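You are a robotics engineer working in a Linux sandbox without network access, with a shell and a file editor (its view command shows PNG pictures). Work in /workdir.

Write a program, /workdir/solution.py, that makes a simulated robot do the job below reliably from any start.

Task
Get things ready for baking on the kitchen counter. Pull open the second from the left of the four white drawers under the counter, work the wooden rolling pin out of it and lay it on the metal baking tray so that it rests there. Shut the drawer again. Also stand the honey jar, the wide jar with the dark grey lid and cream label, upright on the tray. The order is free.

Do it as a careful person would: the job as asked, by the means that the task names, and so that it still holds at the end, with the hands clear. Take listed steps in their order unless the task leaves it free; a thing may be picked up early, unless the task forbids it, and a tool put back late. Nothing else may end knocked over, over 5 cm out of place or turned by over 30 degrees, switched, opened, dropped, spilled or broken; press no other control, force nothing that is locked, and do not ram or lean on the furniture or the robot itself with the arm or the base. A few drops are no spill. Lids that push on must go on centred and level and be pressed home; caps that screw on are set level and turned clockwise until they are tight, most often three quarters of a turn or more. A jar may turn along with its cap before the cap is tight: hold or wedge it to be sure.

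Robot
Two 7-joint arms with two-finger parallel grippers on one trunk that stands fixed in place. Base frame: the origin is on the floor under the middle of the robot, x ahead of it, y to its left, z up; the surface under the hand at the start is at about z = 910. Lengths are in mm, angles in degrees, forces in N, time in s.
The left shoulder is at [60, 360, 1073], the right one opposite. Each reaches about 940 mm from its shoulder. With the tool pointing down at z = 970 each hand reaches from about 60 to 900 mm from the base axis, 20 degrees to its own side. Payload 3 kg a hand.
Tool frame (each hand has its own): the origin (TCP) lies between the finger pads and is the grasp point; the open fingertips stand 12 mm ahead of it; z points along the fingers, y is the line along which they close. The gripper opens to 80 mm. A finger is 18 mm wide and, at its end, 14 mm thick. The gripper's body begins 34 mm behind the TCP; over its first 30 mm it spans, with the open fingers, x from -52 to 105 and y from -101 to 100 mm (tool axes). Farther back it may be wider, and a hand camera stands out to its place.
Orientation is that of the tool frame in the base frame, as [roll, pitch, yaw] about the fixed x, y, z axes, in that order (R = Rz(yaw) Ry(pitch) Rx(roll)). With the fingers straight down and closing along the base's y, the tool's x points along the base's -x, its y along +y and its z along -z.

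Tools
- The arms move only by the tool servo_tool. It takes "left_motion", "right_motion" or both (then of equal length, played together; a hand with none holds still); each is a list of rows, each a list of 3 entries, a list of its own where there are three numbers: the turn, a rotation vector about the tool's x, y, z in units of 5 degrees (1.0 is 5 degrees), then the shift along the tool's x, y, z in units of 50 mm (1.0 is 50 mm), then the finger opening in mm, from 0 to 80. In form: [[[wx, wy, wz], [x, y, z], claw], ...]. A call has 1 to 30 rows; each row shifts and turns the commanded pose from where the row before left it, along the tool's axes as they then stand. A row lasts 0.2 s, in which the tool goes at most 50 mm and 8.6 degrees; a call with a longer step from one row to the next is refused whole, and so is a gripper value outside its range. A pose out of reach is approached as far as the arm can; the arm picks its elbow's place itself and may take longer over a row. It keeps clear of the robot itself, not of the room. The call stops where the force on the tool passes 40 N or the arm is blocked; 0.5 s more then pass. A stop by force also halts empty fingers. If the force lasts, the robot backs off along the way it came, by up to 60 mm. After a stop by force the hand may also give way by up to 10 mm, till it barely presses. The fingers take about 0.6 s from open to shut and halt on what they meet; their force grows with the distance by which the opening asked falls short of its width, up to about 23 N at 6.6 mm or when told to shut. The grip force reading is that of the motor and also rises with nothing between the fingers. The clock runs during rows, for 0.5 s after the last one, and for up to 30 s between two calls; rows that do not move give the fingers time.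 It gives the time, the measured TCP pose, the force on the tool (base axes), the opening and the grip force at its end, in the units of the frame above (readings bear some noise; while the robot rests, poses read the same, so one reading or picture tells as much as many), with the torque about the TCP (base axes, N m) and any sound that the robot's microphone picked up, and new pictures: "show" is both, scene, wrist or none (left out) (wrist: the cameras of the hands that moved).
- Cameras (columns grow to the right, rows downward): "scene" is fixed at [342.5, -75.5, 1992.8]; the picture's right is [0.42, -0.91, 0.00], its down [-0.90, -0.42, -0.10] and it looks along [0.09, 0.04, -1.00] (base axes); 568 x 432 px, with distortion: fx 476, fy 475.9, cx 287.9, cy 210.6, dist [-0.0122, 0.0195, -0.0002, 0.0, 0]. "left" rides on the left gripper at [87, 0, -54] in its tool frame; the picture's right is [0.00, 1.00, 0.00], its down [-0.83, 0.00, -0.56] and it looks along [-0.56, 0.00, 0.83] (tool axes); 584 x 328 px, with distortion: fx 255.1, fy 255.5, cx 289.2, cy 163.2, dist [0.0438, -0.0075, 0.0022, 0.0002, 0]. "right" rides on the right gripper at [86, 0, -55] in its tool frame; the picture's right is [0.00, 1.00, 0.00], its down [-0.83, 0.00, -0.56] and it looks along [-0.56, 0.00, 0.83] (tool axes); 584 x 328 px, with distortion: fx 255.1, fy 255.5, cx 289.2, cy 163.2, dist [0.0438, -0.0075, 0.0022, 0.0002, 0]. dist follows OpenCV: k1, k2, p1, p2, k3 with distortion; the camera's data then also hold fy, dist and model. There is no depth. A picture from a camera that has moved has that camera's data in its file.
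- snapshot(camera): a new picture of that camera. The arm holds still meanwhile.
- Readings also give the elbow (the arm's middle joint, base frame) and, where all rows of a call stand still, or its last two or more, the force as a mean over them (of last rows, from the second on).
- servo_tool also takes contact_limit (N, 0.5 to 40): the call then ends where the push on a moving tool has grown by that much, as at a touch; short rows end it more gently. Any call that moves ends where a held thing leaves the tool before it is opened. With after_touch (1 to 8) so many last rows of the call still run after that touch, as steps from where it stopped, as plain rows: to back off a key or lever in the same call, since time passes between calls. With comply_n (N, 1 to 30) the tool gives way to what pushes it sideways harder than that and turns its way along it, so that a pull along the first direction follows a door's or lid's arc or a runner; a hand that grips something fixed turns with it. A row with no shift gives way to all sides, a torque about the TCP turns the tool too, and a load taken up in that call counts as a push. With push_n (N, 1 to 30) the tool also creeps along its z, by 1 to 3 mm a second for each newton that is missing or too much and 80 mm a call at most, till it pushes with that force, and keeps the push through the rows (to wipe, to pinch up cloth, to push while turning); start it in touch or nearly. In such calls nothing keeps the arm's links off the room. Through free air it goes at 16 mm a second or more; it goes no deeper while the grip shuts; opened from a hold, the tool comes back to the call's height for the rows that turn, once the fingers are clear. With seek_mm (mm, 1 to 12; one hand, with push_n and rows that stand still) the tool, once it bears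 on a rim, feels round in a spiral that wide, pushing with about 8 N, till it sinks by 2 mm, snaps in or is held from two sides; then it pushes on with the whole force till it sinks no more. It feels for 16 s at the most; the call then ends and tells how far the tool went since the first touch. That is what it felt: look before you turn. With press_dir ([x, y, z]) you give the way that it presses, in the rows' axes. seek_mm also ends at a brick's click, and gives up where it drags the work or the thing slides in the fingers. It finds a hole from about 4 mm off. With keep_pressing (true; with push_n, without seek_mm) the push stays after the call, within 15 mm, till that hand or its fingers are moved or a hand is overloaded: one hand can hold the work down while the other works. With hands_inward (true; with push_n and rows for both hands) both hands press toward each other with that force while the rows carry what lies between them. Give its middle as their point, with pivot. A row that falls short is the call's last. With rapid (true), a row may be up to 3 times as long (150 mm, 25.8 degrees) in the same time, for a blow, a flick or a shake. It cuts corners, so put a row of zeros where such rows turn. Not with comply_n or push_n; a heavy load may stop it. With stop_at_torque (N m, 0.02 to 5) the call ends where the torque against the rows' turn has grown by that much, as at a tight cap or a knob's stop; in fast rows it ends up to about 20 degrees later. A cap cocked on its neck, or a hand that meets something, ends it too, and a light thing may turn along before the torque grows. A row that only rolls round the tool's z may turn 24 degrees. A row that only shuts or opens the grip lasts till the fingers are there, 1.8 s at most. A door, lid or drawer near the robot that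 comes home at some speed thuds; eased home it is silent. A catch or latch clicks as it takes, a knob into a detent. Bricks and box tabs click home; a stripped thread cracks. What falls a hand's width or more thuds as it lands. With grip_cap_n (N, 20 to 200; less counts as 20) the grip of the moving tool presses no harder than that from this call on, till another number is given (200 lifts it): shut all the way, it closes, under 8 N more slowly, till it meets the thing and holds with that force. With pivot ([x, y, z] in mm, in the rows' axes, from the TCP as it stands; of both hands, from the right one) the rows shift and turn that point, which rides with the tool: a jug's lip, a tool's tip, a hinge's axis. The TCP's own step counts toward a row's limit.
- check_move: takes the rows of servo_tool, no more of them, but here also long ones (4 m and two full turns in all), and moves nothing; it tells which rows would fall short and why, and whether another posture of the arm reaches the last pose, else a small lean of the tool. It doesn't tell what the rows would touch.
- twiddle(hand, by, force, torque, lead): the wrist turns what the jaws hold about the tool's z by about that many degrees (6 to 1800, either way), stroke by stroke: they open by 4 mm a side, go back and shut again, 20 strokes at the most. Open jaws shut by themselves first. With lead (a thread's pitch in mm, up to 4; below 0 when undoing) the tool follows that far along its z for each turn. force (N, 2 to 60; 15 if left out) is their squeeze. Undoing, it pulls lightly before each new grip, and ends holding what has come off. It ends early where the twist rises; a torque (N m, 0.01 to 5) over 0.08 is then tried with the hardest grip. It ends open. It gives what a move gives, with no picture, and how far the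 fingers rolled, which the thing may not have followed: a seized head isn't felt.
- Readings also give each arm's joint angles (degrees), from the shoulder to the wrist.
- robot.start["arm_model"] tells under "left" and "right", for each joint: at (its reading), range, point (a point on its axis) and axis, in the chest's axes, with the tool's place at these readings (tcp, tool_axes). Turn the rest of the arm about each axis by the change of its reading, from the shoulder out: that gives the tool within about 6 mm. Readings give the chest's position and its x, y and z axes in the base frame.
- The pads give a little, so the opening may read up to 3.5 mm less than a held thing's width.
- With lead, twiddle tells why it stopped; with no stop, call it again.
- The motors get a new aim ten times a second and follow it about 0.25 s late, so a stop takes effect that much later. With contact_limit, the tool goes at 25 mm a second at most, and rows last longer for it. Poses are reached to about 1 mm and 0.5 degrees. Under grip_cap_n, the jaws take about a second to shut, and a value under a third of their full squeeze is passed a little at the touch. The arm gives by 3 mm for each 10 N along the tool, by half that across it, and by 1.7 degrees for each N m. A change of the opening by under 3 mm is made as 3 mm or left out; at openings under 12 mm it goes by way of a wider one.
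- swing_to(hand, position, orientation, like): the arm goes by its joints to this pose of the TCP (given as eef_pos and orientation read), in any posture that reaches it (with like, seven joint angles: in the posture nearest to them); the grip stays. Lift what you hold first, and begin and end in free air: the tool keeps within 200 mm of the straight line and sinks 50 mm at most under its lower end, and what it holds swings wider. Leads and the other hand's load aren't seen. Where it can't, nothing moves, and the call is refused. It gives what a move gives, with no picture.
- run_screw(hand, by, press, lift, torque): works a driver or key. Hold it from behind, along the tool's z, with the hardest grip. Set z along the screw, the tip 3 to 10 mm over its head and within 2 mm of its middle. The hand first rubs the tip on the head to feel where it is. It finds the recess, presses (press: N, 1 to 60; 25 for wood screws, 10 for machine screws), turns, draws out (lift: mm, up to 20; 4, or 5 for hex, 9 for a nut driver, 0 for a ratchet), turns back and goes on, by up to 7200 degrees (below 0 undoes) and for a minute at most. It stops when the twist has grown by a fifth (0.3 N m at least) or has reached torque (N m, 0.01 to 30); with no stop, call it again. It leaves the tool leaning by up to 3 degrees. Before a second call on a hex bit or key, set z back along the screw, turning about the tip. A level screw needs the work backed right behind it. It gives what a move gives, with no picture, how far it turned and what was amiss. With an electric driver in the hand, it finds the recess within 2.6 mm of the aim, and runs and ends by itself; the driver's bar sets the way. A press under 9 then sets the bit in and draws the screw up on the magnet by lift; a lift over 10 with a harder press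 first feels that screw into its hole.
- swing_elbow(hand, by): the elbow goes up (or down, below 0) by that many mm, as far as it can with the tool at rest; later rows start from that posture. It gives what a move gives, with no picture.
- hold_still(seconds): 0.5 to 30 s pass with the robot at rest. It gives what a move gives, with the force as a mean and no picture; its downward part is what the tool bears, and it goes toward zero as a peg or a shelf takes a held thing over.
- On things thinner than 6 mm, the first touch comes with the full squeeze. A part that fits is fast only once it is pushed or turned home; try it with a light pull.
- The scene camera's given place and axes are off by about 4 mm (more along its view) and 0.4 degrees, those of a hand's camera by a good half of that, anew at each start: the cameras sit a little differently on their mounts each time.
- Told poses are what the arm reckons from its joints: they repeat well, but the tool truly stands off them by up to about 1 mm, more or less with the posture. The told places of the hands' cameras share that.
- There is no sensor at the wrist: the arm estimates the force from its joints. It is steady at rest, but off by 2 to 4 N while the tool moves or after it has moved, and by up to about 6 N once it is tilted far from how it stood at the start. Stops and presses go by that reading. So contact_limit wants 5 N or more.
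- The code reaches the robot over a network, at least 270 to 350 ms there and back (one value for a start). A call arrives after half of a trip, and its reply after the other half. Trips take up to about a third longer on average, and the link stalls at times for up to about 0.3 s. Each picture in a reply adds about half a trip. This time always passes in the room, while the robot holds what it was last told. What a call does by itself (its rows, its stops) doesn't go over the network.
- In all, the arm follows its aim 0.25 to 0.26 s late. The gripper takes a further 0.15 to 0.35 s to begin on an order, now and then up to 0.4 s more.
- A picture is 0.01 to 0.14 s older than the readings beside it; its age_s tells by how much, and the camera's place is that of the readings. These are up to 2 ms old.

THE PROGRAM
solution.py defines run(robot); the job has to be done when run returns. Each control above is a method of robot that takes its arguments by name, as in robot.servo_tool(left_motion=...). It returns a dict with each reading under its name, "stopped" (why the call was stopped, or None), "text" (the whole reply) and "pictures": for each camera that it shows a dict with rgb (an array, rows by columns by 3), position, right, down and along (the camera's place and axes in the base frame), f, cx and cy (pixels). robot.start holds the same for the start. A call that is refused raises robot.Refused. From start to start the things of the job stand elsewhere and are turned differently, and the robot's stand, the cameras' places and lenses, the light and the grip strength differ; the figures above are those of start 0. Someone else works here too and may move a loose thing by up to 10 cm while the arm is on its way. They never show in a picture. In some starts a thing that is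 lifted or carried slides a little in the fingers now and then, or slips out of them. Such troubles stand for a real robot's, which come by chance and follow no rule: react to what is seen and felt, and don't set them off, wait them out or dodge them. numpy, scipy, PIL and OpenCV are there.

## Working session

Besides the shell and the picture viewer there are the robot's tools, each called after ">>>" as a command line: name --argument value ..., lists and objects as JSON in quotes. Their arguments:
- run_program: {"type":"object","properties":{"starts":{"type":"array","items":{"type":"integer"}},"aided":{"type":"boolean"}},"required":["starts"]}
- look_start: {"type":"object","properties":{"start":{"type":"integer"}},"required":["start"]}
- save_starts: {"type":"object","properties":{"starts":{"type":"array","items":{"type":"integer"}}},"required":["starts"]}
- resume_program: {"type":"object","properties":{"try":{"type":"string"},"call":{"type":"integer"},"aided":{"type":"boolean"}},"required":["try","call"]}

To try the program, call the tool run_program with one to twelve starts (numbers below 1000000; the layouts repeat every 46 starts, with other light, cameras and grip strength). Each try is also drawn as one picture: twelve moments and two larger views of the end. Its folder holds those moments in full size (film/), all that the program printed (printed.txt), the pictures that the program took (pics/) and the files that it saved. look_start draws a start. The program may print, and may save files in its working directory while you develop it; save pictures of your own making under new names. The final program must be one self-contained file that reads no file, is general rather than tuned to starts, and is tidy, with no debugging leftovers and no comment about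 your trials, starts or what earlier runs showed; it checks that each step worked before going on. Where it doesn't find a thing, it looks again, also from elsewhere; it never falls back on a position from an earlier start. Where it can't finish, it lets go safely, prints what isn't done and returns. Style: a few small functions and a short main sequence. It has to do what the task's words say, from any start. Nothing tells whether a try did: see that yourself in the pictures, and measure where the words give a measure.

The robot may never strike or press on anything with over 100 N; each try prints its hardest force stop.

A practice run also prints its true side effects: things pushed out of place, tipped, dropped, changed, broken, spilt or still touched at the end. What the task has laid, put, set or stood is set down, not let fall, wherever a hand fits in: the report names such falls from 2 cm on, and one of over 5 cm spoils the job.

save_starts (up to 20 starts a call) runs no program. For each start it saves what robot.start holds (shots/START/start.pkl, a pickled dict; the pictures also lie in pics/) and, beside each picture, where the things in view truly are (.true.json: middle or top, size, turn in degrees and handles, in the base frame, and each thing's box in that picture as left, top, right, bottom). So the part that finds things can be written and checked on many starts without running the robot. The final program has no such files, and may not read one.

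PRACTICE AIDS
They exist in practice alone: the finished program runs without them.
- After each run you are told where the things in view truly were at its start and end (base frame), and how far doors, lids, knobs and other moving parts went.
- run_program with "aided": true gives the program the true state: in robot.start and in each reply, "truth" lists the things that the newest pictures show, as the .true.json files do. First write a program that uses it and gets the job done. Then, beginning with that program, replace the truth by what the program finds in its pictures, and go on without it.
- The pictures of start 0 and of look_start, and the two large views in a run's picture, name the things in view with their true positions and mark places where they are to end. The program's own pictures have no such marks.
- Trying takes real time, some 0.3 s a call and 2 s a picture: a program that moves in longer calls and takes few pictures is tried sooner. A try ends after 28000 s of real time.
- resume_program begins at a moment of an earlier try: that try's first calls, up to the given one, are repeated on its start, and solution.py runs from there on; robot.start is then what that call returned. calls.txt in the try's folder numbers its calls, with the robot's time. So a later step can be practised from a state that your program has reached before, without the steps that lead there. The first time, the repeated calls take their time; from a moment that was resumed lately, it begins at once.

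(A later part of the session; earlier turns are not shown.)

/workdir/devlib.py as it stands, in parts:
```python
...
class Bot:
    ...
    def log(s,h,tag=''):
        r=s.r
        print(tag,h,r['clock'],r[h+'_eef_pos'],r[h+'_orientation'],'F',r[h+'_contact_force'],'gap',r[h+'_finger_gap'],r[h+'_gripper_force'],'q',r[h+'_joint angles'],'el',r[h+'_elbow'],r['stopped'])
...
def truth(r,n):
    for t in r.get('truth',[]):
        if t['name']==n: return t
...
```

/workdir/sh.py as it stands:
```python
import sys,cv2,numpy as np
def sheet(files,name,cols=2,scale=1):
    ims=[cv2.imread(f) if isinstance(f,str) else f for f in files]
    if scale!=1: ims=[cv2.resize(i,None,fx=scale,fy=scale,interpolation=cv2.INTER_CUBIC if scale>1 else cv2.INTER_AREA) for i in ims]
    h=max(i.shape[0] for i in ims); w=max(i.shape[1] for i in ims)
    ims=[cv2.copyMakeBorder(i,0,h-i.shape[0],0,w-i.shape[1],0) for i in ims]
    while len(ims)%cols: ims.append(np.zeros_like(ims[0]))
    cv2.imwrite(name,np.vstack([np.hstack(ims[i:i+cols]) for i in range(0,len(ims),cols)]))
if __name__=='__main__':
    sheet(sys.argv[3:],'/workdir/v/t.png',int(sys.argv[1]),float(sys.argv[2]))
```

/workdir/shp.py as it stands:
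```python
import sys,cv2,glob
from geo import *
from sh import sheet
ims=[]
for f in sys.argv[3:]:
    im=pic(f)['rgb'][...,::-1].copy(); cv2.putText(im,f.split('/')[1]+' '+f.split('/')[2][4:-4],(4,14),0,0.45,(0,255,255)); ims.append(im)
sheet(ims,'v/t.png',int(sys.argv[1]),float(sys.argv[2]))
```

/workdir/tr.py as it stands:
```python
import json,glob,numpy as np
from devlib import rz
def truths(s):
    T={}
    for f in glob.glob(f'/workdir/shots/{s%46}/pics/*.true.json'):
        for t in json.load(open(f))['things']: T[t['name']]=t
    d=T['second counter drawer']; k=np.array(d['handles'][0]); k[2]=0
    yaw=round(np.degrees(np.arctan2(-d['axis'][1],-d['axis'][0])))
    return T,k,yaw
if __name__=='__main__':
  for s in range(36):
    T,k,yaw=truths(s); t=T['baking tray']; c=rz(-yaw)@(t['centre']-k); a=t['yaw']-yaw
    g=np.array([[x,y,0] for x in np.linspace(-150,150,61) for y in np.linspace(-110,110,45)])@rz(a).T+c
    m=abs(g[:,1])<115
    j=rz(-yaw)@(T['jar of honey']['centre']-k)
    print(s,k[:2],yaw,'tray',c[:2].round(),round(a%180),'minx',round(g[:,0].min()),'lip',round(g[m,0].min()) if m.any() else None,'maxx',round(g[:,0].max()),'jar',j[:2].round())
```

View /workdir/v/a.png

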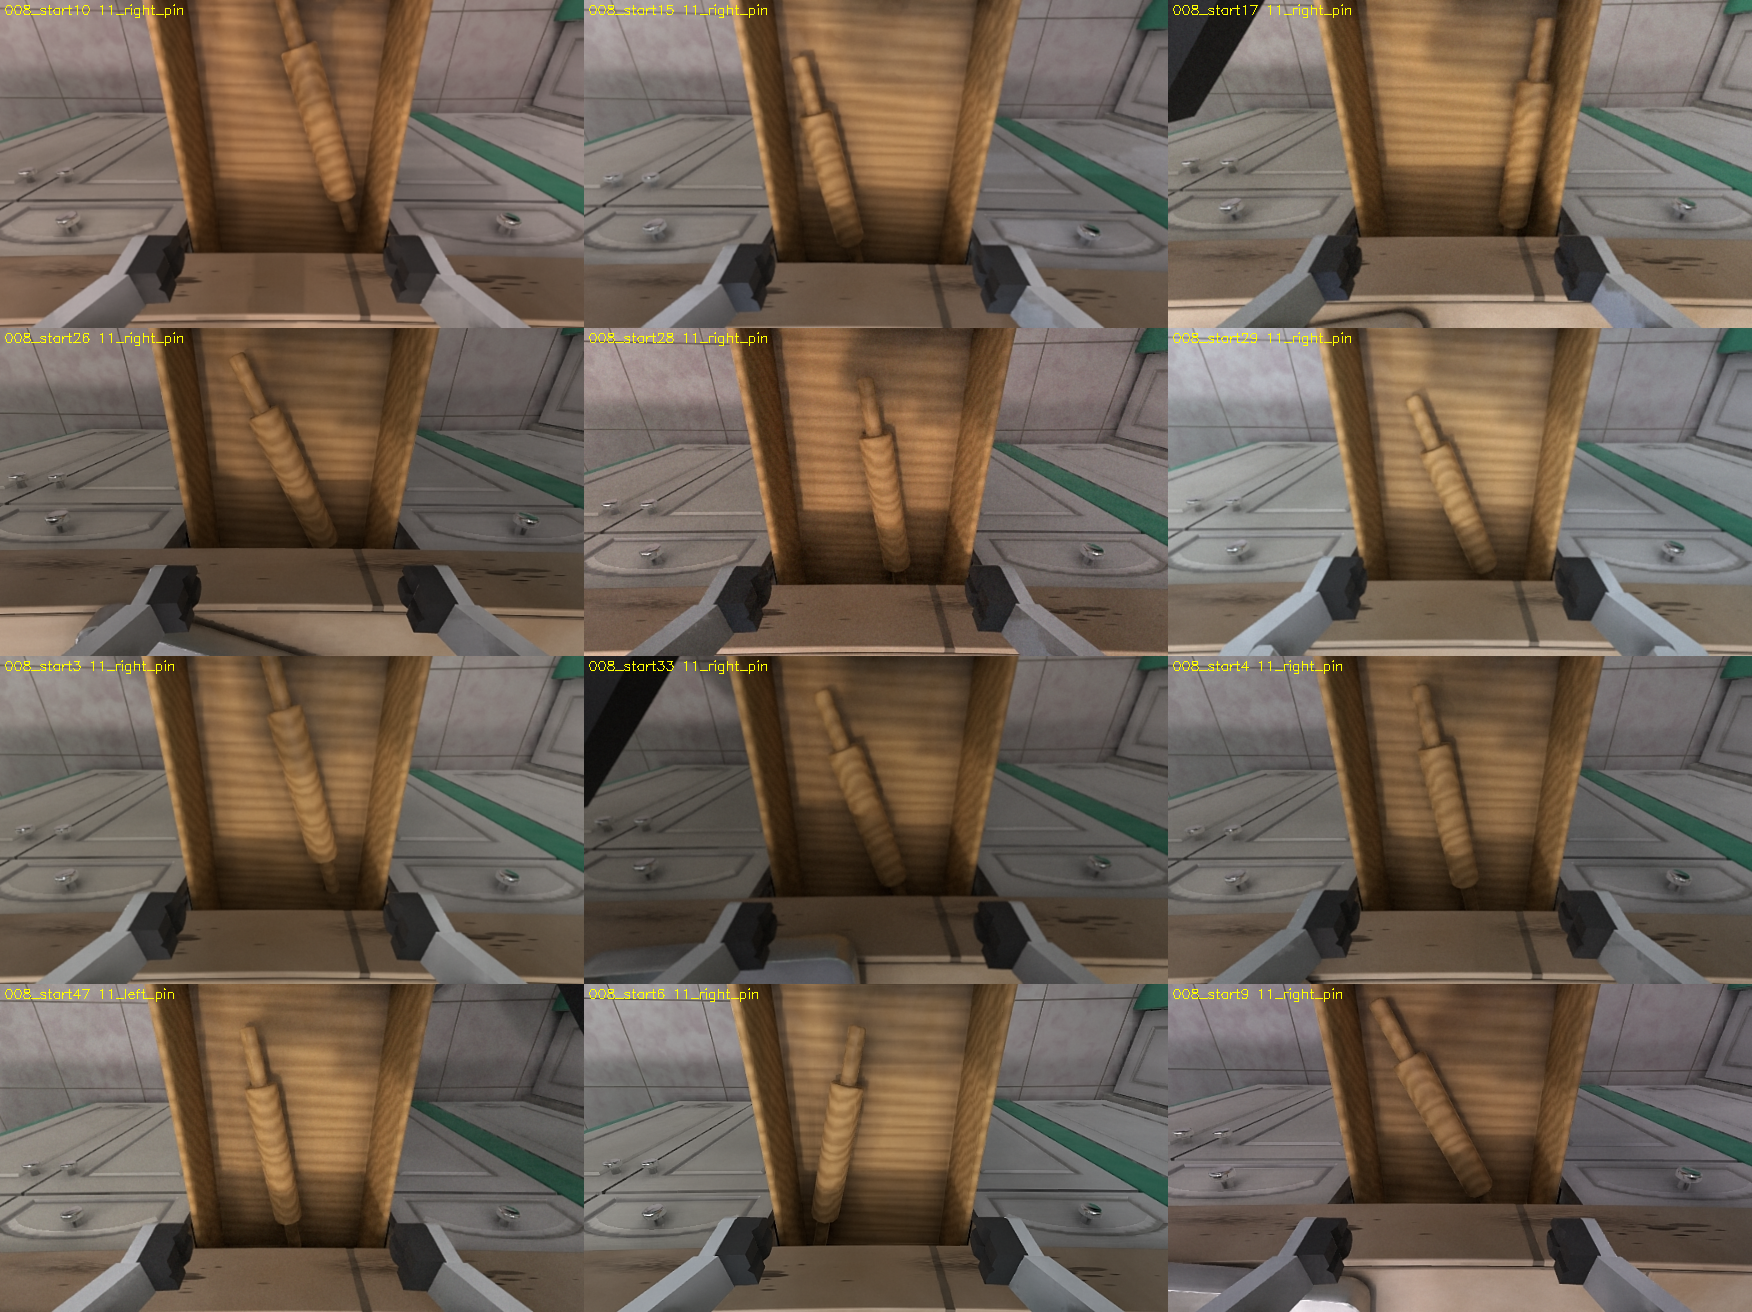

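```bash
cd /workdir; cat > p1.py <<'E'
"""Stand the honey jar on the baking tray, fetch the rolling pin from the drawer onto it, shut the drawer.

Lengths are in mm and angles in degrees. The cabinet's frame has its origin on the floor under the
knob of the shut drawer, x into the counter and y to the left; the drawer's frame slides out with it.
"""
import itertools

import cv2
import numpy as np
from scipy.spatial.transform import Rotation

# Sizes of the furniture and of the things.
COUNTER_TOP, COUNTER_UNDERSIDE = 910, 835
FRONT_X, FRONT_WIDTH, FRONT_FOOT, KNOB_Z = 23, 315, 680, 760
DRAWER_FLOOR, DRAWER_HALF_WIDTH, DRAWER_INSIDE_X = 701, 123, 49
TRAY_HALF, TRAY_RIM = np.array([150, 110]), 935
JAR_RADIUS, JAR_HEIGHT, LID_RADIUS = 34, 105, 31
BARREL_RADIUS, BARREL_HALF, HANDLE_RADIUS, PIN_HALF = 23, 110, 10, 180
COOKER_LID_Z, COOKER_LID_RADIUS = 1135, 115

BRIGHT, WARM, GREEN = range(3)
UP = np.array([0., 0., 1.])


# ---------------------------------------------------------------- geometry

def turn(axis, angle):
    return Rotation.from_euler(axis, angle, degrees=True).as_matrix()


def placed(poses, points):
    """The points (m, 3) carried by each of the level poses (n, 3: x, y, yaw), as (n, m, 3)."""
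    x, y, yaw = np.asarray(poses, float).T[:, :, None]
    cos, sin = np.cos(np.radians(yaw)), np.sin(np.radians(yaw))
    px, py, pz = np.asarray(points, float).T
    return np.stack([x + cos * px - sin * py, y + sin * px + cos * py, pz + 0 * x], -1)


class Frame:
    """A level frame, given by its origin and yaw in the base frame."""

    def __init__(self, x, y, yaw):
        self.origin, self.yaw, self.axes = np.array([x, y, 0.]), yaw, turn('z', yaw)

    def __call__(self, x, y, z=0.):
        return self.origin + self.axes @ [x, y, z]

    def local(self, points):
        return (np.asarray(points) - self.origin) @ self.axes

    def shifted(self, x, y, yaw=0.):
        return Frame(*self(x, y)[:2], self.yaw + yaw)

    def compose(self, poses):
        """Level poses given in this frame, in the base frame."""
        return np.c_[poses[:, :2] @ self.axes[:2, :2].T + self.origin[:2], poses[:, 2] + self.yaw]


def lattice(*axes):
    return np.array(list(itertools.product(*axes)), float)


# ---------------------------------------------------------------- seeing

class View:
    """A picture as layers of log brightness, warmth and greenness that can be read at places in the room."""

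    def __init__(self, camera, covered=()):
        self.camera, self.eye = camera, np.array(camera['position'], float)
        red, green, blue = cv2.split(np.log(cv2.GaussianBlur(camera['rgb'].astype(np.float32), (0, 0), .7) + 4))
        layers = cv2.merge([(red + green + blue) / 3, red - blue, green - (red + blue) / 2])
        self.layers = cv2.resize(layers, None, fx=2, fy=2)
        hidden = np.ones(self.layers.shape[:2], np.uint8)
        hidden[2:-2, 2:-2] = 0
        for corners in covered:
            cv2.fillConvexPoly(hidden, cv2.convexHull(np.stack(self.pixels(corners), -1)), 1)
        self.layers[hidden > 0] = np.nan

    def pixels(self, points):
        cam = self.camera
        x, y, depth = np.moveaxis((points - self.eye) @ np.transpose([cam['right'], cam['down'], cam['along']]), -1, 0)
        x, y = x / np.maximum(depth, 1), y / np.maximum(depth, 1)
        k1, k2, p1, p2, k3 = cam['dist']
        r2 = np.minimum(x * x + y * y, 3)
        gain = 1 + r2 * (k1 + r2 * (k2 + r2 * k3))
        u = cam['cx'] + cam['f'] * (x * gain + 2 * p1 * x * y + p2 * (r2 + 2 * x * x))
        v = cam['cy'] + cam['fy'] * (y * gain + 2 * p2 * x * y + p1 * (r2 + 2 * y * y))
        return (2 * u + 1).astype(np.int32), (2 * v + 1).astype(np.int32)

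    def at(self, points, layer=slice(None)):
        """The layers' values where the points show; NaN where they don't."""
        u, v = self.pixels(points)
        rows, columns = self.layers.shape[:2]
        return self.layers[v.clip(0, rows - 1), u.clip(0, columns - 1), layer]


def seen_mean(values, least=1):
    """Mean of the seen values along the last axis, as if `least` of them had been seen at the fewest."""
    return np.nansum(values, -1) / np.maximum(np.isfinite(values).sum(-1), least)


def contrast(views, poses, high, low, layer, full):
    """For each pose, how well the layer is greater at the points `high` than at `low`: -1 to 1."""
    high, low = placed(poses, high), placed(poses, low)
    steps = [np.clip((view.at(high, layer) - view.at(low, layer)) / full, -1, 1) for view in views]
    return seen_mean(np.stack(steps, -1))


def best_fit(score, *spans, seeds=4):
    """Where the score peaks, and the peak: a grid over the spans (low, high, step), then ever finer ones."""
    grid = lattice(*[np.arange(low, high + step / 2, step) for low, high, step in spans])
    values = np.concatenate([score(part) for part in np.array_split(grid, len(grid) // 1500 + 1)])
    around = lattice(*[(0, -1, 1, -2, 2) if high > low else (0,) for low, high, _ in spans]) * [s[2] for s in spans]
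    peaks = []
    for best in grid[np.argsort(-values)[:seeds]]:
        for scale in (.5, .5, .25, .12):
            values = score(best + scale * around)
            best = best + scale * around[values.argmax()]
        peaks.append((best, values.max()))
    return max(peaks, key=lambda peak: peak[1])


def dark_line(views, poses, points, across):
    return np.minimum(*[contrast(views, poses, points + side * np.array(across), points, BRIGHT, .5) for side in (-1, 1)])


def counter_edge_score(views, poses):
    """The wooden edge against the white fronts, and the gap under the drawers."""
    along = np.arange(-780, 480, 15)
    edge = lattice([0], along, [COUNTER_UNDERSIDE])
    wood = contrast(views, poses, edge + [5, 0, 0], edge - [5, 0, 0], WARM, .25)
    return wood.mean(1) + dark_line(views, poses, lattice([FRONT_X], along, [FRONT_FOOT]), [0, 0, 12]).mean(1)


def fronts_score(views, poses):
    """The gaps between the drawer fronts, and the green post to the left of the first."""
    heights = np.arange(690, 790, 8)
    gaps = lattice([FRONT_X], FRONT_WIDTH * np.array([-1.5, -.5, .5, 1.5]), heights)
    post = lattice([FRONT_X], 1.5 * FRONT_WIDTH + np.array([15, 40]), heights)
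    green = contrast(views, poses, post, post - [0, 60, 0], GREEN, .25)
    return dark_line(views, poses, gaps, [0, 7, 0]).mean(1) + green.mean(1)


def refine_cabinet(views, cabinet):
    def score(shifts):
        poses = cabinet.compose(shifts)
        return counter_edge_score(views, poses) + fronts_score(views, poses)
    return cabinet.shifted(*best_fit(score, (-8, 8, 2), (-8, 8, 2), (-1, 1, .5))[0])


def find_cabinet(views):
    def facing(lines):
        yaw, distance = lines.T
        return np.c_[distance * np.cos(np.radians(yaw)), distance * np.sin(np.radians(yaw)), yaw]
    line, edge = best_fit(lambda lines: counter_edge_score(views, facing(lines)), (-80, 80, 1), (330, 800, 4))
    counter = Frame(*facing(line[None])[0])
    shift, fronts = best_fit(lambda shifts: fronts_score(views, counter.compose(shifts)), (0, 0, 1), (-700, 700, 2), (0, 0, 1))
    note('cabinet', edge, fronts)
    return refine_cabinet(views, counter.shifted(*shift)) if edge > .6 and fronts > .8 else None


def tray_outline(inset):
    long, short = TRAY_HALF - inset
    return np.r_[lattice(np.linspace(-125, 125, 11), [-short, short], [TRAY_RIM - 2]),
                 lattice([-long, long], np.linspace(-85, 85, 8), [TRAY_RIM - 2])]


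def find_tray(views, cabinet):
    """A grey rectangle of the tray's size on the wooden counter."""
    def score(poses, width):
        return contrast(views, poses, tray_outline(-width), tray_outline(width), WARM, .25).mean(1)
    rough, _ = best_fit(lambda shifts: score(cabinet.compose(shifts), 14), (50, 400, 14), (-600, 350, 14), (0, 174, 6))
    rough = cabinet.shifted(*rough)
    shift, value = best_fit(lambda shifts: score(rough.compose(shifts), 4), (-15, 15, 3), (-15, 15, 3), (-6, 6, 1.5))
    note('tray', value)
    return rough.shifted(*shift) if value > .4 else None


def ring(radius, z, count=24):
    angles = np.linspace(0, 2 * np.pi, count, endpoint=False)
    return np.c_[radius * np.cos(angles), radius * np.sin(angles), np.full(count, z)]
E
cat > dev.py <<'E'
import pickle, glob, numpy as np, cv2
from tr import truths
NOTES=[]
def note(*a): NOTES.append(tuple(round(float(x),2) if not isinstance(x,str) else x for x in a))
exec(open('/workdir/p1.py').read())
def fingers(cam,gap):
    # tool pose from camera
    Rt=np.array([[0,1,0],[-.83,0,-.56],[-.56,0,.83]]); Rc=np.array([cam['right'],cam['down'],cam['along']])
    R=Rc.T@Rt; p=np.array(cam['position'])-R@[87,0,-54]
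    return [p+(np.r_[lattice([-13,13],[gap/2-2,gap/2+17],[15,-8]),lattice([-14,14],[gap/2,gap/2+28],[-34])]*[1,s,1])@R.T for s in (-1,1)]
def load(f,gap=80):
    r=pickle.load(open(f,'rb')); n,c=list(r['pictures'].items())[0]
    v=View(c,fingers(c,gap) if n!='scene' else ()); v.truth={t['name']:t for t in r.get('truth',[])}; return v
def snaps(run,*ids,gap=80): return [load(glob.glob(f'{run}/snap{i:02d}*')[0],gap) for i in ids]
RUNS=sorted(glob.glob('/workdir/runs/008_start*'),key=lambda r:int(r.split('start')[1]))
def sid(run): return int(run.split('start')[1])
def truecab(run):
    T,k,yaw=truths(sid(run)); return Frame(k[0],k[1],yaw),T
def draw(v,pts,col=(0,255,0),im=None):
    if im is None:
        im=cv2.resize(v.camera['rgb'][...,::-1],None,fx=2,fy=2); im[np.isnan(v.layers[...,0])]//=2
    for a,b in zip(*v.pixels(np.asarray(pts,float).reshape(-1,3))): cv2.circle(im,(int(a),int(b)),2,col,-1)
    return im
np.set_printoptions(precision=1,suppress=True,linewidth=160)
E
cat > t1.py <<'E'
from dev import *
import time
for run in RUNS:
    K,T=truecab(run); NOTES.clear(); t0=time.time()
    c=find_cabinet(snaps(run,0,1))
    if c is None: print(sid(run),'none',NOTES); continue
    c2=refine_cabinet(snaps(run,9,gap=56),c)
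    t=find_tray(snaps(run,2),c); t2=find_tray(snaps(run,2,5),c)
    tt=T['baking tray']
    e=lambda t: None if t is None else np.r_[K.local(t.origin)[:2]-K.local(tt['centre'])[:2],(t.yaw-tt['yaw']+90)%180-90]
    print(sid(run),np.r_[K.local(c.origin)[:2],c.yaw-K.yaw],np.r_[K.local(c2.origin)[:2],c2.yaw-K.yaw],e(t),e(t2),NOTES,round(time.time()-t0,1))
E
python t1.py
```

```text
3 [-3.4  0.8 -0.1] [-0.6 -2.7 -0.3] [-1.7 -2.3 -0.2] [ 0.4 -0.7 -0.1] [('cabinet', 1.18, 1.27), ('tray', 0.86), ('tray', 0.67)] 2.5
4 [-0.3  0.  -0.3] [-0.5  3.  -0.9] [-0.5 -0.6 -0.6] [-0.4  0.7 -0.7] [('cabinet', 1.19, 1.54), ('tray', 0.83), ('tray', 0.64)] 2.1
6 [-3.9  2.1 -0.2] [-1.2 -2.4  0.6] [-4.1 -1.9 -0.1] [ 0.4 -1.9  0.2] [('cabinet', 0.89, 1.24), ('tray', 0.89), ('tray', 0.71)] 2.1
9 [-6.2 -2.5  0.1] [ 0.5 -0.3 -0.5] [-2.3 -1.  -0.6] [-2.7  0.9 -0.2] [('cabinet', 1.27, 1.74), ('tray', 0.75), ('tray', 0.53)] 2.0
10 [-5.6 -1.2  0.1] [-1.1 -3.4  0.7] [-4.8  1.3  0.1] [-3.5  0.2  0. ] [('cabinet', 1.1, 1.51), ('tray', 0.82), ('tray', 0.57)] 2.1
15 [ 0.3 -1.7 -0.3] [ 2.3 -1.   0.2] [ 5.1 -1.9 -0.9] [ 0.8 -2.6 -0.4] [('cabinet', 1.1, 1.54), ('tray', 0.77), ('tray', 0.6)] 2.2
17 none [('cabinet', 0.52, 0.99)]
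26 [-2.5  1.5  0.1] [-2.7 -0.3  0.7] [2.  4.4 0.1] [-0.4  4.   0.8] [('cabinet', 1.22, 1.47), ('tray', 0.89), ('tray', 0.71)] 2.2
28 [-1.5 -1.7  0.1] [ 1.8 -5.7  1.3] [ 0.1 -4.  -0.4] [ 1.1 -2.9 -0. ] [('cabinet', 1.07, 1.42), ('tray', 0.83), ('tray', 0.75)] 2.1
29 [-5.   1.2 -0.1] [2.8 1.  0.7] [-3.5 -0.4  0.3] [-4.5  1.  -0. ] [('cabinet', 1.18, 1.31), ('tray', 0.76), ('tray', 0.58)] 2.1
33 none [('cabinet', 0.52, 1.42)]
47 none [('cabinet', 0.6, 0.73)]
```

```bash
cd /workdir; python shp.py 3 1 runs/008_start{17,33,47}/snap0[019]*.pkl runs/008_start{28,10,4}/snap09*.pkl
```

```text
(no output)
```

View /workdir/v/t.png

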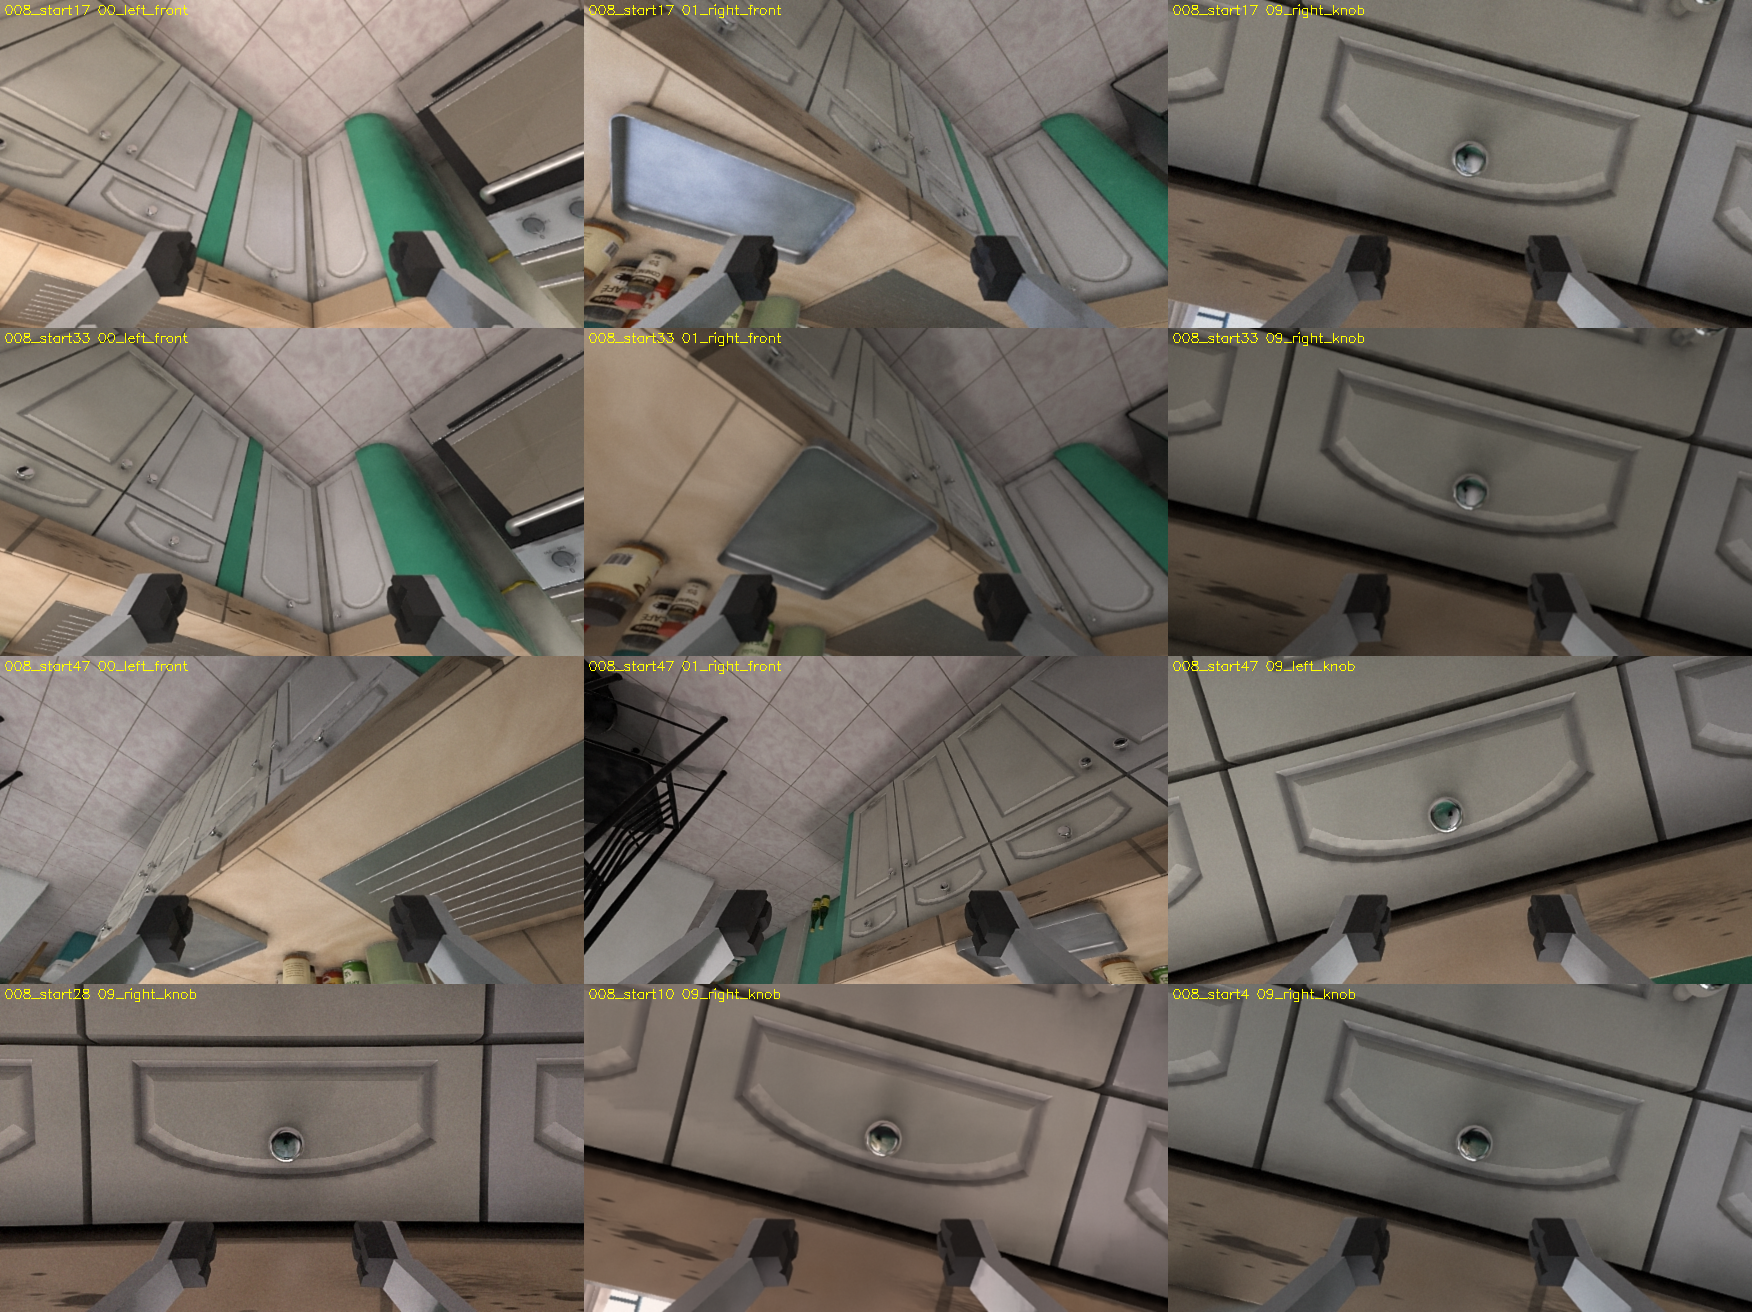

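```bash
cd /workdir; cat > t2.py <<'E'
from dev import *
import matplotlib
E
cat > t2.py <<'E'
from dev import *
zs=np.arange(820,850,1.); gz=np.arange(665,695,1.); ys=np.arange(-12,13,1.)
for ids,gap in (((0,1),80),((9,),56)):
  A=[];B=[];C=[]
  for run in RUNS:
    K,T=truecab(run); P=np.array([[*K.origin[:2],K.yaw]])
    for v in snaps(run,*ids,gap=gap):
        A.append([np.nanmean(v.at(placed(P,lattice([0],np.arange(-400,400,5),[z])),WARM)) for z in zs])
        B.append([np.nanmean(v.at(placed(P,lattice([23],np.arange(-400,400,5),[z])),BRIGHT)) for z in gz])
        C.append([[np.nanmean(v.at(placed(P,lattice([23],[y0+y],np.arange(690,790,4))),BRIGHT)) for y in ys] for y0 in (-157.5,157.5)])
  A=np.array(A);B=np.array(B);C=np.array(C)
  print('edge z',zs[1:][np.diff(A,axis=1).argmax(1)]-.5); print('gap z',gz[B.argmin(1)])
  print((np.nanmean(A,0)*100).round()); print((np.nanmean(B,0)*100).round()); print((np.nanmean(C,0)*100).round())
E
python t2.py 2>&1 | grep -v -i warn
```

```text
  C.append([[np.nanmean(v.at(placed(P,lattice([23],[y0+y],np.arange(690,790,4))),BRIGHT)) for y in ys] for y0 in (-157.5,157.5)])
edge z [831.5 828.5 831.5 832.5 833.5 826.5 823.5 829.5 826.5 830.5 831.5 834.5 825.5 828.5 830.5 832.5 829.5 830.5 826.5 826.5 832.5 836.5 833.5 826.5]
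gap z [678. 672. 679. 679. 679. 671. 666. 673. 671. 674. 678. 683. 673. 673. 675. 676. 676. 676. 672. 670. 682. 683. 680. 673.]
[10. 10. 11. 11. 12. 13. 15. 16. 18. 20. 21. 23. 25. 27. 28. 29. 30. 31. 32. 32. 33. 33. 33. 33. 33. 33. 33. 33. 33. 33.]
[478. 476. 474. 472. 469. 467. 465. 463. 462. 461. 461. 462. 463. 465. 466. 468. 469. 471. 473. 475. 477. 478. 480. 481. 481. 482. 482. 482. 481. 481.]
[[482. 481. 480. 478. 476. 474. 471. 467. 463. 459. 454. 451. 448. 448. 450. 453. 459. 464. 470. 475. 480. 483. 485. 486. 487.]
 [484. 484. 483. 483. 481. 478. 475. 470. 464. 458. 453. 450. 450. 451. 452. 455. 459. 463. 468. 472. 476. 479. 482. 484. 485.]]
edge z [828.5 827.5 827.5 828.5 827.5 820.5 828.5 826.5 829.5 825.5 822.5 828.5]
gap z [680. 678. 679. 681. 679. 682. 681. 679. 682. 680. 683. 681.]
[36. 36. 35. 35. 36. 35. 34. 32. 31. 32. 32. 32. 31. 32. 32. 32. 32. 32. 32. 32. 32. 32. 32. 32. 32. 32. 32. 32. 32. 32.]
[474. 474. 474. 474. 474. 474. 473. 468. 461. 452. 439. 424. 408. 391. 379. 382. 398. 418. 441. 460. 471. 476. 477. 477. 477. 476. 477. 478. 477. 477.]
[[482. 482. 482. 482. 481. 473. 460. 443. 427. 417. 407. 400. 408. 429. 453. 464. 464. 469. 477. 482. 483. 483. 483. 483. 483.]
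 [480. 480. 480. 480. 479. 476. 472. 468. 453. 434. 416. 407. 409. 412. 425. 442. 457. 469. 476. 481. 484. 484. 484. 484. 484.]]
```

```bash
cd /workdir; cat > t3.py <<'E'
from dev import *
import warnings; warnings.simplefilter('ignore')
def prof(ids,gap,x,zs,layer):
  A=[]
  for run in RUNS:
    K,T=truecab(run); P=np.array([[*K.origin[:2],K.yaw]])
    for v in snaps(run,*ids,gap=gap):
        A.append([np.nanmean(v.at(placed(P,lattice([x],np.arange(-150,150,5),[z])),layer)) for z in zs])
  print(ids,K.local(v.eye)); print(np.array([zs,(np.nanmean(A,0)*100).round()]).astype(int))
prof((9,),56,0,np.arange(815,842,1.),BRIGHT)
prof((9,),56,0,np.arange(895,925,1.),BRIGHT)
prof((0,),80,0,np.arange(895,925,1.),BRIGHT)
prof((12,),80,0,np.arange(820,845,1.),WARM)
prof((11,),80,0,np.arange(820,845,1.),WARM)
E
python t3.py
```

```text
(9,) [-181.4    8.1  759.1]
[[815 816 817 818 819 820 821 822 823 824 825 826 827 828 829 830 831 832 833 834 835 836 837 838 839 840 841]
 [323 258 226 228 243 261 283 305 320 331 344 360 379 396 410 424 437 445 449 452 453 454 455 455 455 455 454]]
(9,) [-181.4    8.1  759.1]
[[895 896 897 898 899 900 901 902 903 904 905 906 907 908 909 910 911 912 913 914 915 916 917 918 919 920 921 922 923 924]
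 [455 455 454 454 454 454 455 457 459 460 461 466 474 475 476 478 478 477 477 481 485 490 491 491 503 531 533 502 507 510]]
(0,) [-166.2  408.  1172.4]
[[895 896 897 898 899 900 901 902 903 904 905 906 907 908 909 910 911 912 913 914 915 916 917 918 919 920 921 922 923 924]
 [465 465 465 466 466 468 471 474 478 482 486 490 494 498 501 502 503 503 501 500 500 503 506 508 509 509 509 509 509 509]]
(12,) [-250.1   -0.6  934. ]
[[820 821 822 823 824 825 826 827 828 829 830 831 832 833 834 835 836 837 838 839 840 841 842 843 844]
 [ 76  75  75  74  76  75  74  74  74  75  69  62  57  53  49  47  46  47  47  47  47  45  45  45  45]]
(11,) [-239.8    0.1 1067.1]
[[820 821 822 823 824 825 826 827 828 829 830 831 832 833 834 835 836 837 838 839 840 841 842 843 844]
 [ 95  95  95  94  93  92  90  86  81  75  68  61  56  52  49  47  46  46  46  46  46  46  46  46  46]]
```

```bash
cd /workdir; sed -i 's/COUNTER_TOP, COUNTER_UNDERSIDE = 910, 835/COUNTER_TOP, COUNTER_UNDERSIDE = 910, 830/; s/= 23, 315, 680, 760/= 23, 315, 676, 760/' p1.py; cat > t4.py <<'E'
from dev import *
from sh import sheet
ims=[]
for run in RUNS:
    K,T=truecab(run); j=np.array(T['jar of honey']['centre'])
    for v in snaps(run,3,4,6,7):
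        P=np.array([[j[0],j[1],0]])
        lid=v.at(placed(P,np.r_[ring(24,1015),ring(12,1015)]))[0]
        out=v.at(placed(P,ring(38,1015)))[0]
        d=(v.eye-j)[:2]; a=np.degrees(np.arctan2(d[1],d[0]))
        lab=[v.at(placed([[j[0],j[1],a]],np.array([[34*np.cos(t),34*np.sin(t),z] for t in np.linspace(-1,1,9)])))[0] for z in (920,935,950,965,980,990)]
        cnt=np.nanmedian(v.at(placed([[*K.origin[:2],K.yaw]],lattice(np.arange(20,480,20),np.arange(-450,100,20),[910])))[0],0)
        f=lambda x:(np.asarray(x)*100).round().astype(int)
        print(sid(run),'cnt',f(cnt),'lid',f(np.nanmedian(lid,0)-cnt),'sd',f(np.nanstd(lid,0)),'out',f(np.nanmedian(out,0)-cnt),'lab',*[f(np.nanmedian(l,0)-cnt) for l in lab[1::2]])
    v=snaps(run,4)[0]
    ims.append(v.camera['rgb'][...,::-1])
    print(v.truth.get('rice cooker lid'))
sheet(ims,'v/t.png',3,1)
E
python t4.py 2>&1 | grep -v -i warn | cut -c1-200
```

```text
3 cnt [502  29   2] lid [-54 -22  -5] sd [3 9 4] out [-42   6  -2] lab [-23  -7   0] [6 9 6] [-80  31   0]
3 cnt [497  30   2] lid [-47 -25  -4] sd [5 5 1] out [-56   3  -1] lab [-8 -5  1] [ 5 10  6] [-81  23  -1]
3 cnt [491  30   2] lid [-63 -23  -4] sd [4 1 1] out [-11   3   0] lab [-18   7   2] [-1  5  3] [-29  14   3]
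3 cnt [488  31   2] lid [-63 -23  -4] sd [8 1 1] out [-2  1  0] lab [-33   1   0] [-27   1   2] [-31   6   2]
{'name': 'rice cooker lid', 'centre': [890.0, -440.0, 1135.0], 'size': [250.0, 250.0, 58.0], 'yaw': -90.0, 'tilt': 0, 'foot_top_z': [1106.0, 1164.0], 'handles': [[890.0, -440.0, 1158.0]]}
4 cnt [496  26   1] lid [-58 -17  -5] sd [3 1 1] out [-54   7  -1] lab [-19   6   6] [-4  8  6] [-78  35   0]
4 cnt [493  26   1] lid [-59 -18  -4] sd [3 2 1] out [-40   6  -1] lab [-25  13   6] [-8 10  7] [-78  32   0]
4 cnt [489  26   1] lid [-63 -18  -5] sd [4 1 1] out [-15   2  -1] lab [-33  10   2] [-14   7   6] [-14   6   4]
4 cnt [481  27   1] lid [-61 -18  -4] sd [6 1 1] out [-2  2  0] lab [-34   2   0] [-24   6   1] [-24   4   3]
{'name': 'rice cooker lid', 'centre': [890.0, -490.0, 1135.0], 'size': [250.0, 250.0, 58.0], 'yaw': -90.0, 'tilt': 0, 'foot_top_z': [1106.0, 1164.0], 'handles': [[890.0, -490.0, 1158.0]]}
6 cnt [479  25   2] lid [-56 -27  -3] sd [5 6 0] out [-13   6  -1] lab [-15 -12  -2] [19  7  5] [-76  30  -1]
6 cnt [480  26   2] lid [-56 -28  -3] sd [ 8 13  5] out [-45   4  -2] lab [-9 -9 -1] [12  8  6] [-74  24  -1]
6 cnt [500  25   2] lid [-73 -25  -2] sd [3 1 1] out [-21   5  -1] lab [-15   2   2] [4 5 4] [-47  20   2]
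6 cnt [481  26   2] lid [-65 -25  -2] sd [3 2 1] out [1 2 0] lab [-29   3   1] [-26   3   2] [-19   5   2]
{'name': 'rice cooker lid', 'centre': [940.0, -440.0, 1135.0], 'size': [250.0, 250.0, 58.0], 'yaw': -90.0, 'tilt': 0, 'foot_top_z': [1106.0, 1164.0], 'handles': [[940.0, -440.0, 1158.0]]}
9 cnt [510  25  -1] lid [-45 -19  -3] sd [6 6 2] out [-65   6  -3] lab [-15   7   4] [-1  6  5] [-86  32  -1]
9 cnt [504  25  -1] lid [-39 -21  -3] sd [6 5 2] out [-87  12  -3] lab [-15  16   6] [2 8 5] [-86  23  -2]
9 cnt [492  26  -1] lid [-50 -21  -3] sd [4 1 0] out [-21   2  -1] lab [-24   5   3] [-12   6   4] [-19   8   1]
9 cnt [484  27  -1] lid [-46 -21  -3] sd [11  1  1] out [-4  2  0] lab [-20   3   0] [-22   1   1] [-30   2  -1]
{'name': 'rice cooker lid', 'centre': [840.0, -490.0, 1135.0], 'size': [250.0, 250.0, 58.0], 'yaw': -90.0, 'tilt': 0, 'foot_top_z': [1106.0, 1164.0], 'handles': [[840.0, -490.0, 1158.0]]}
10 cnt [500  28  -1] lid [-65 -17  -2] sd [6 3 1] out [-41   4  -1] lab [-18   3   5] [-3  1  5] [-81  33  -1]
10 cnt [505  27  -1] lid [-79 -13  -2] sd [8 7 3] out [-90   6   0] lab [-21   4   5] [-10   2   5] [-77  21  -2]
10 cnt [503  28  -1] lid [-58 -18  -2] sd [6 1 0] out [-13   0   0] lab [-42   6   3] [-32   7   5] [-42   8   1]
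10 cnt [500  30  -1] lid [-59 -20  -2] sd [10  1  1] out [-6 -1  0] lab [-45   0   2] [-44   1   3] [-33   2   2]
{'name': 'rice cooker lid', 'centre': [890.0, -440.0, 1135.0], 'size': [250.0, 250.0, 58.0], 'yaw': -90.0, 'tilt': 0, 'foot_top_z': [1106.0, 1164.0], 'handles': [[890.0, -440.0, 1158.0]]}
15 cnt [508  24   0] lid [-54 -31  -4] sd [3 1 1] out [-83  12  -3] lab [-18  14   3] [-26  15   5] [-69  40   0]
15 cnt [502  23   0] lid [-39 -32  -4] sd [4 2 0] out [-66   5  -2] lab [-13  15   3] [-5 11  5] [-60  34  -1]
15 cnt [496  25   0] lid [-45 -35  -4] sd [3 1 0] out [-50   8  -1] lab [-10  10   3] [-40  19   5] [-53  20  -1]
15 cnt [491  26  -1] lid [-36 -33  -3] sd [10  4  1] out [-36   5   0] lab [-30   6   1] [-29   1   0] [-23  -1  -1]
{'name': 'rice cooker lid', 'centre': [940.0, -590.0, 1135.0], 'size': [250.0, 250.0, 58.0], 'yaw': -90.0, 'tilt': 0, 'foot_top_z': [1106.0, 1164.0], 'handles': [[940.0, -590.0, 1158.0]]}
17 cnt [514  25   1] lid [-65 -35  -7] sd [3 6 2] out [-73  11  -2] lab [-15  10   6] [ 0 10  6] [-90  42   0]
17 cnt [503  26   1] lid [-54 -37  -6] sd [4 3 1] out [-73  12  -1] lab [-17  16   6] [-2 11  6] [-75  37   0]
17 cnt [503  26   1] lid [-62 -37  -6] sd [4 2 1] out [-33   7  -1] lab [-13  10   5] [-3  9  6] [-47  20   1]
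17 cnt [487  27   1] lid [-58 -34  -6] sd [8 5 1] out [-18   5   0] lab [-32   9   3] [-28  10   4] [-20   5   2]
{'name': 'rice cooker lid', 'centre': [354.0, -976.0, 1135.0], 'size': [250.0, 250.0, 58.0], 'yaw': -135.0, 'tilt': 0, 'foot_top_z': [1106.0, 1164.0], 'handles': [[354.0, -976.0, 1158.0]]}
26 cnt [486  32   1] lid [-66 -22  -5] sd [3 2 1] out [-81   7  -3] lab [-7  5  2] [9 8 6] [-74  37   1]
26 cnt [472  33   1] lid [-61 -25  -4] sd [5 3 1] out [-74   7  -3] lab [-13   3   3] [ 3 10  6] [-71  37   1]
26 cnt [484  33   1] lid [-65 -25  -4] sd [3 1 1] out [-32   4  -1] lab [-21   4   1] [-6  6  4] [-18   7   3]
26 cnt [464  34   0] lid [-51 -25  -4] sd [5 1 1] out [-3  1  0] lab [-24   2   0] [-15   4   1] [-15   3   0]
{'name': 'rice cooker lid', 'centre': [840.0, -590.0, 1135.0], 'size': [250.0, 250.0, 58.0], 'yaw': -90.0, 'tilt': 0, 'foot_top_z': [1106.0, 1164.0], 'handles': [[840.0, -590.0, 1158.0]]}
28 cnt [492  32  -1] lid [-66 -30  -5] sd [4 4 1] out [-40   6  -2] lab [-16  12   4] [-13  11   5] [-65  44   1]
28 cnt [483  33  -1] lid [-69 -31  -5] sd [5 9 3] out [-61   4  -3] lab [-11  12   3] [-8 15  6] [-78  26  -2]
28 cnt [491  33  -1] lid [-77 -29  -4] sd [3 2 1] out [-32   6  -1] lab [-11   7   2] [-15  13   5] [-53  27   0]
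28 cnt [485  33  -2] lid [-68 -27  -4] sd [4 3 1] out [1 2 0] lab [-37   5   1] [-41   8   2] [-31   4   0]
{'name': 'rice cooker lid', 'centre': [890.0, -390.0, 1135.0], 'size': [250.0, 250.0, 58.0], 'yaw': -90.0, 'tilt': 0, 'foot_top_z': [1106.0, 1164.0], 'handles': [[890.0, -390.0, 1158.0]]}
29 cnt [501  19   1] lid [-89 -13  -3] sd [ 6 11  5] out [-81   6  -3] lab [-8  5  4] [-36  21   5] [-77  26  -1]
29 cnt [503  20   1] lid [-80 -16  -3] sd [10  6  1] out [-71   5  -1] lab [1 4 4] [-43  27   6] [-76  17  -1]
29 cnt [514  20   1] lid [-92 -16  -3] sd [3 1 1] out [-52   8  -1] lab [-19   7   1] [-17   9   4] [-37  13   1]
29 cnt [495  21   1] lid [-78 -18  -2] sd [4 2 1] out [-31   3   0] lab [-27   3   0] [-24   1   1] [-31   4   2]
{'name': 'rice cooker lid', 'centre': [890.0, -640.0, 1135.0], 'size': [250.0, 250.0, 58.0], 'yaw': -90.0, 'tilt': 0, 'foot_top_z': [1106.0, 1164.0], 'handles': [[890.0, -640.0, 1158.0]]}
33 cnt [482  32   2] lid [-97 -22  -6] sd [3 2 1] out [-39   5  -1] lab [-8  7  4] [11  4  4] [-61  48   4]
33 cnt [479  33   2] lid [-92 -26  -6] sd [3 2 1] out [-63   3  -2] lab [-11   3   3] [6 7 6] [-73  39   3]
33 cnt [469  32   2] lid [-94 -22  -5] sd [4 4 1] out [-15   3  -1] lab [-6  3  3] [-16  11   4] [-59  28   0]
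33 cnt [461  33   2] lid [-87 -23  -4] sd [5 2 2] out [-7  2  0] lab [-25   4   0] [-45   5   0] [-53   7  -1]
{'name': 'rice cooker lid', 'centre': [354.0, -905.0, 1135.0], 'size': [250.0, 250.0, 58.0], 'yaw': -135.0, 'tilt': 0, 'foot_top_z': [1106.0, 1164.0], 'handles': [[354.0, -905.0, 1158.0]]}
47 cnt [495  30   2] lid [-101  -15   -3] sd [4 8 2] out [-74   6   2] lab [-7  8  5] [1 7 5] [-71  46   1]
47 cnt [493  30   2] lid [-99 -15  -3] sd [4 9 2] out [-84   0  -1] lab [-8  7  5] [7 6 4] [-78  45   2]
47 cnt [501  29   1] lid [-106  -16   -3] sd [4 1 1] out [-51   5   1] lab [-36  11   5] [-18   9   6] [-57  17   1]
47 cnt [498  30   1] lid [-96 -18  -2] sd [7 2 1] out [-22   2   1] lab [-32   7   4] [-50   9   4] [-37   3   1]
None
```

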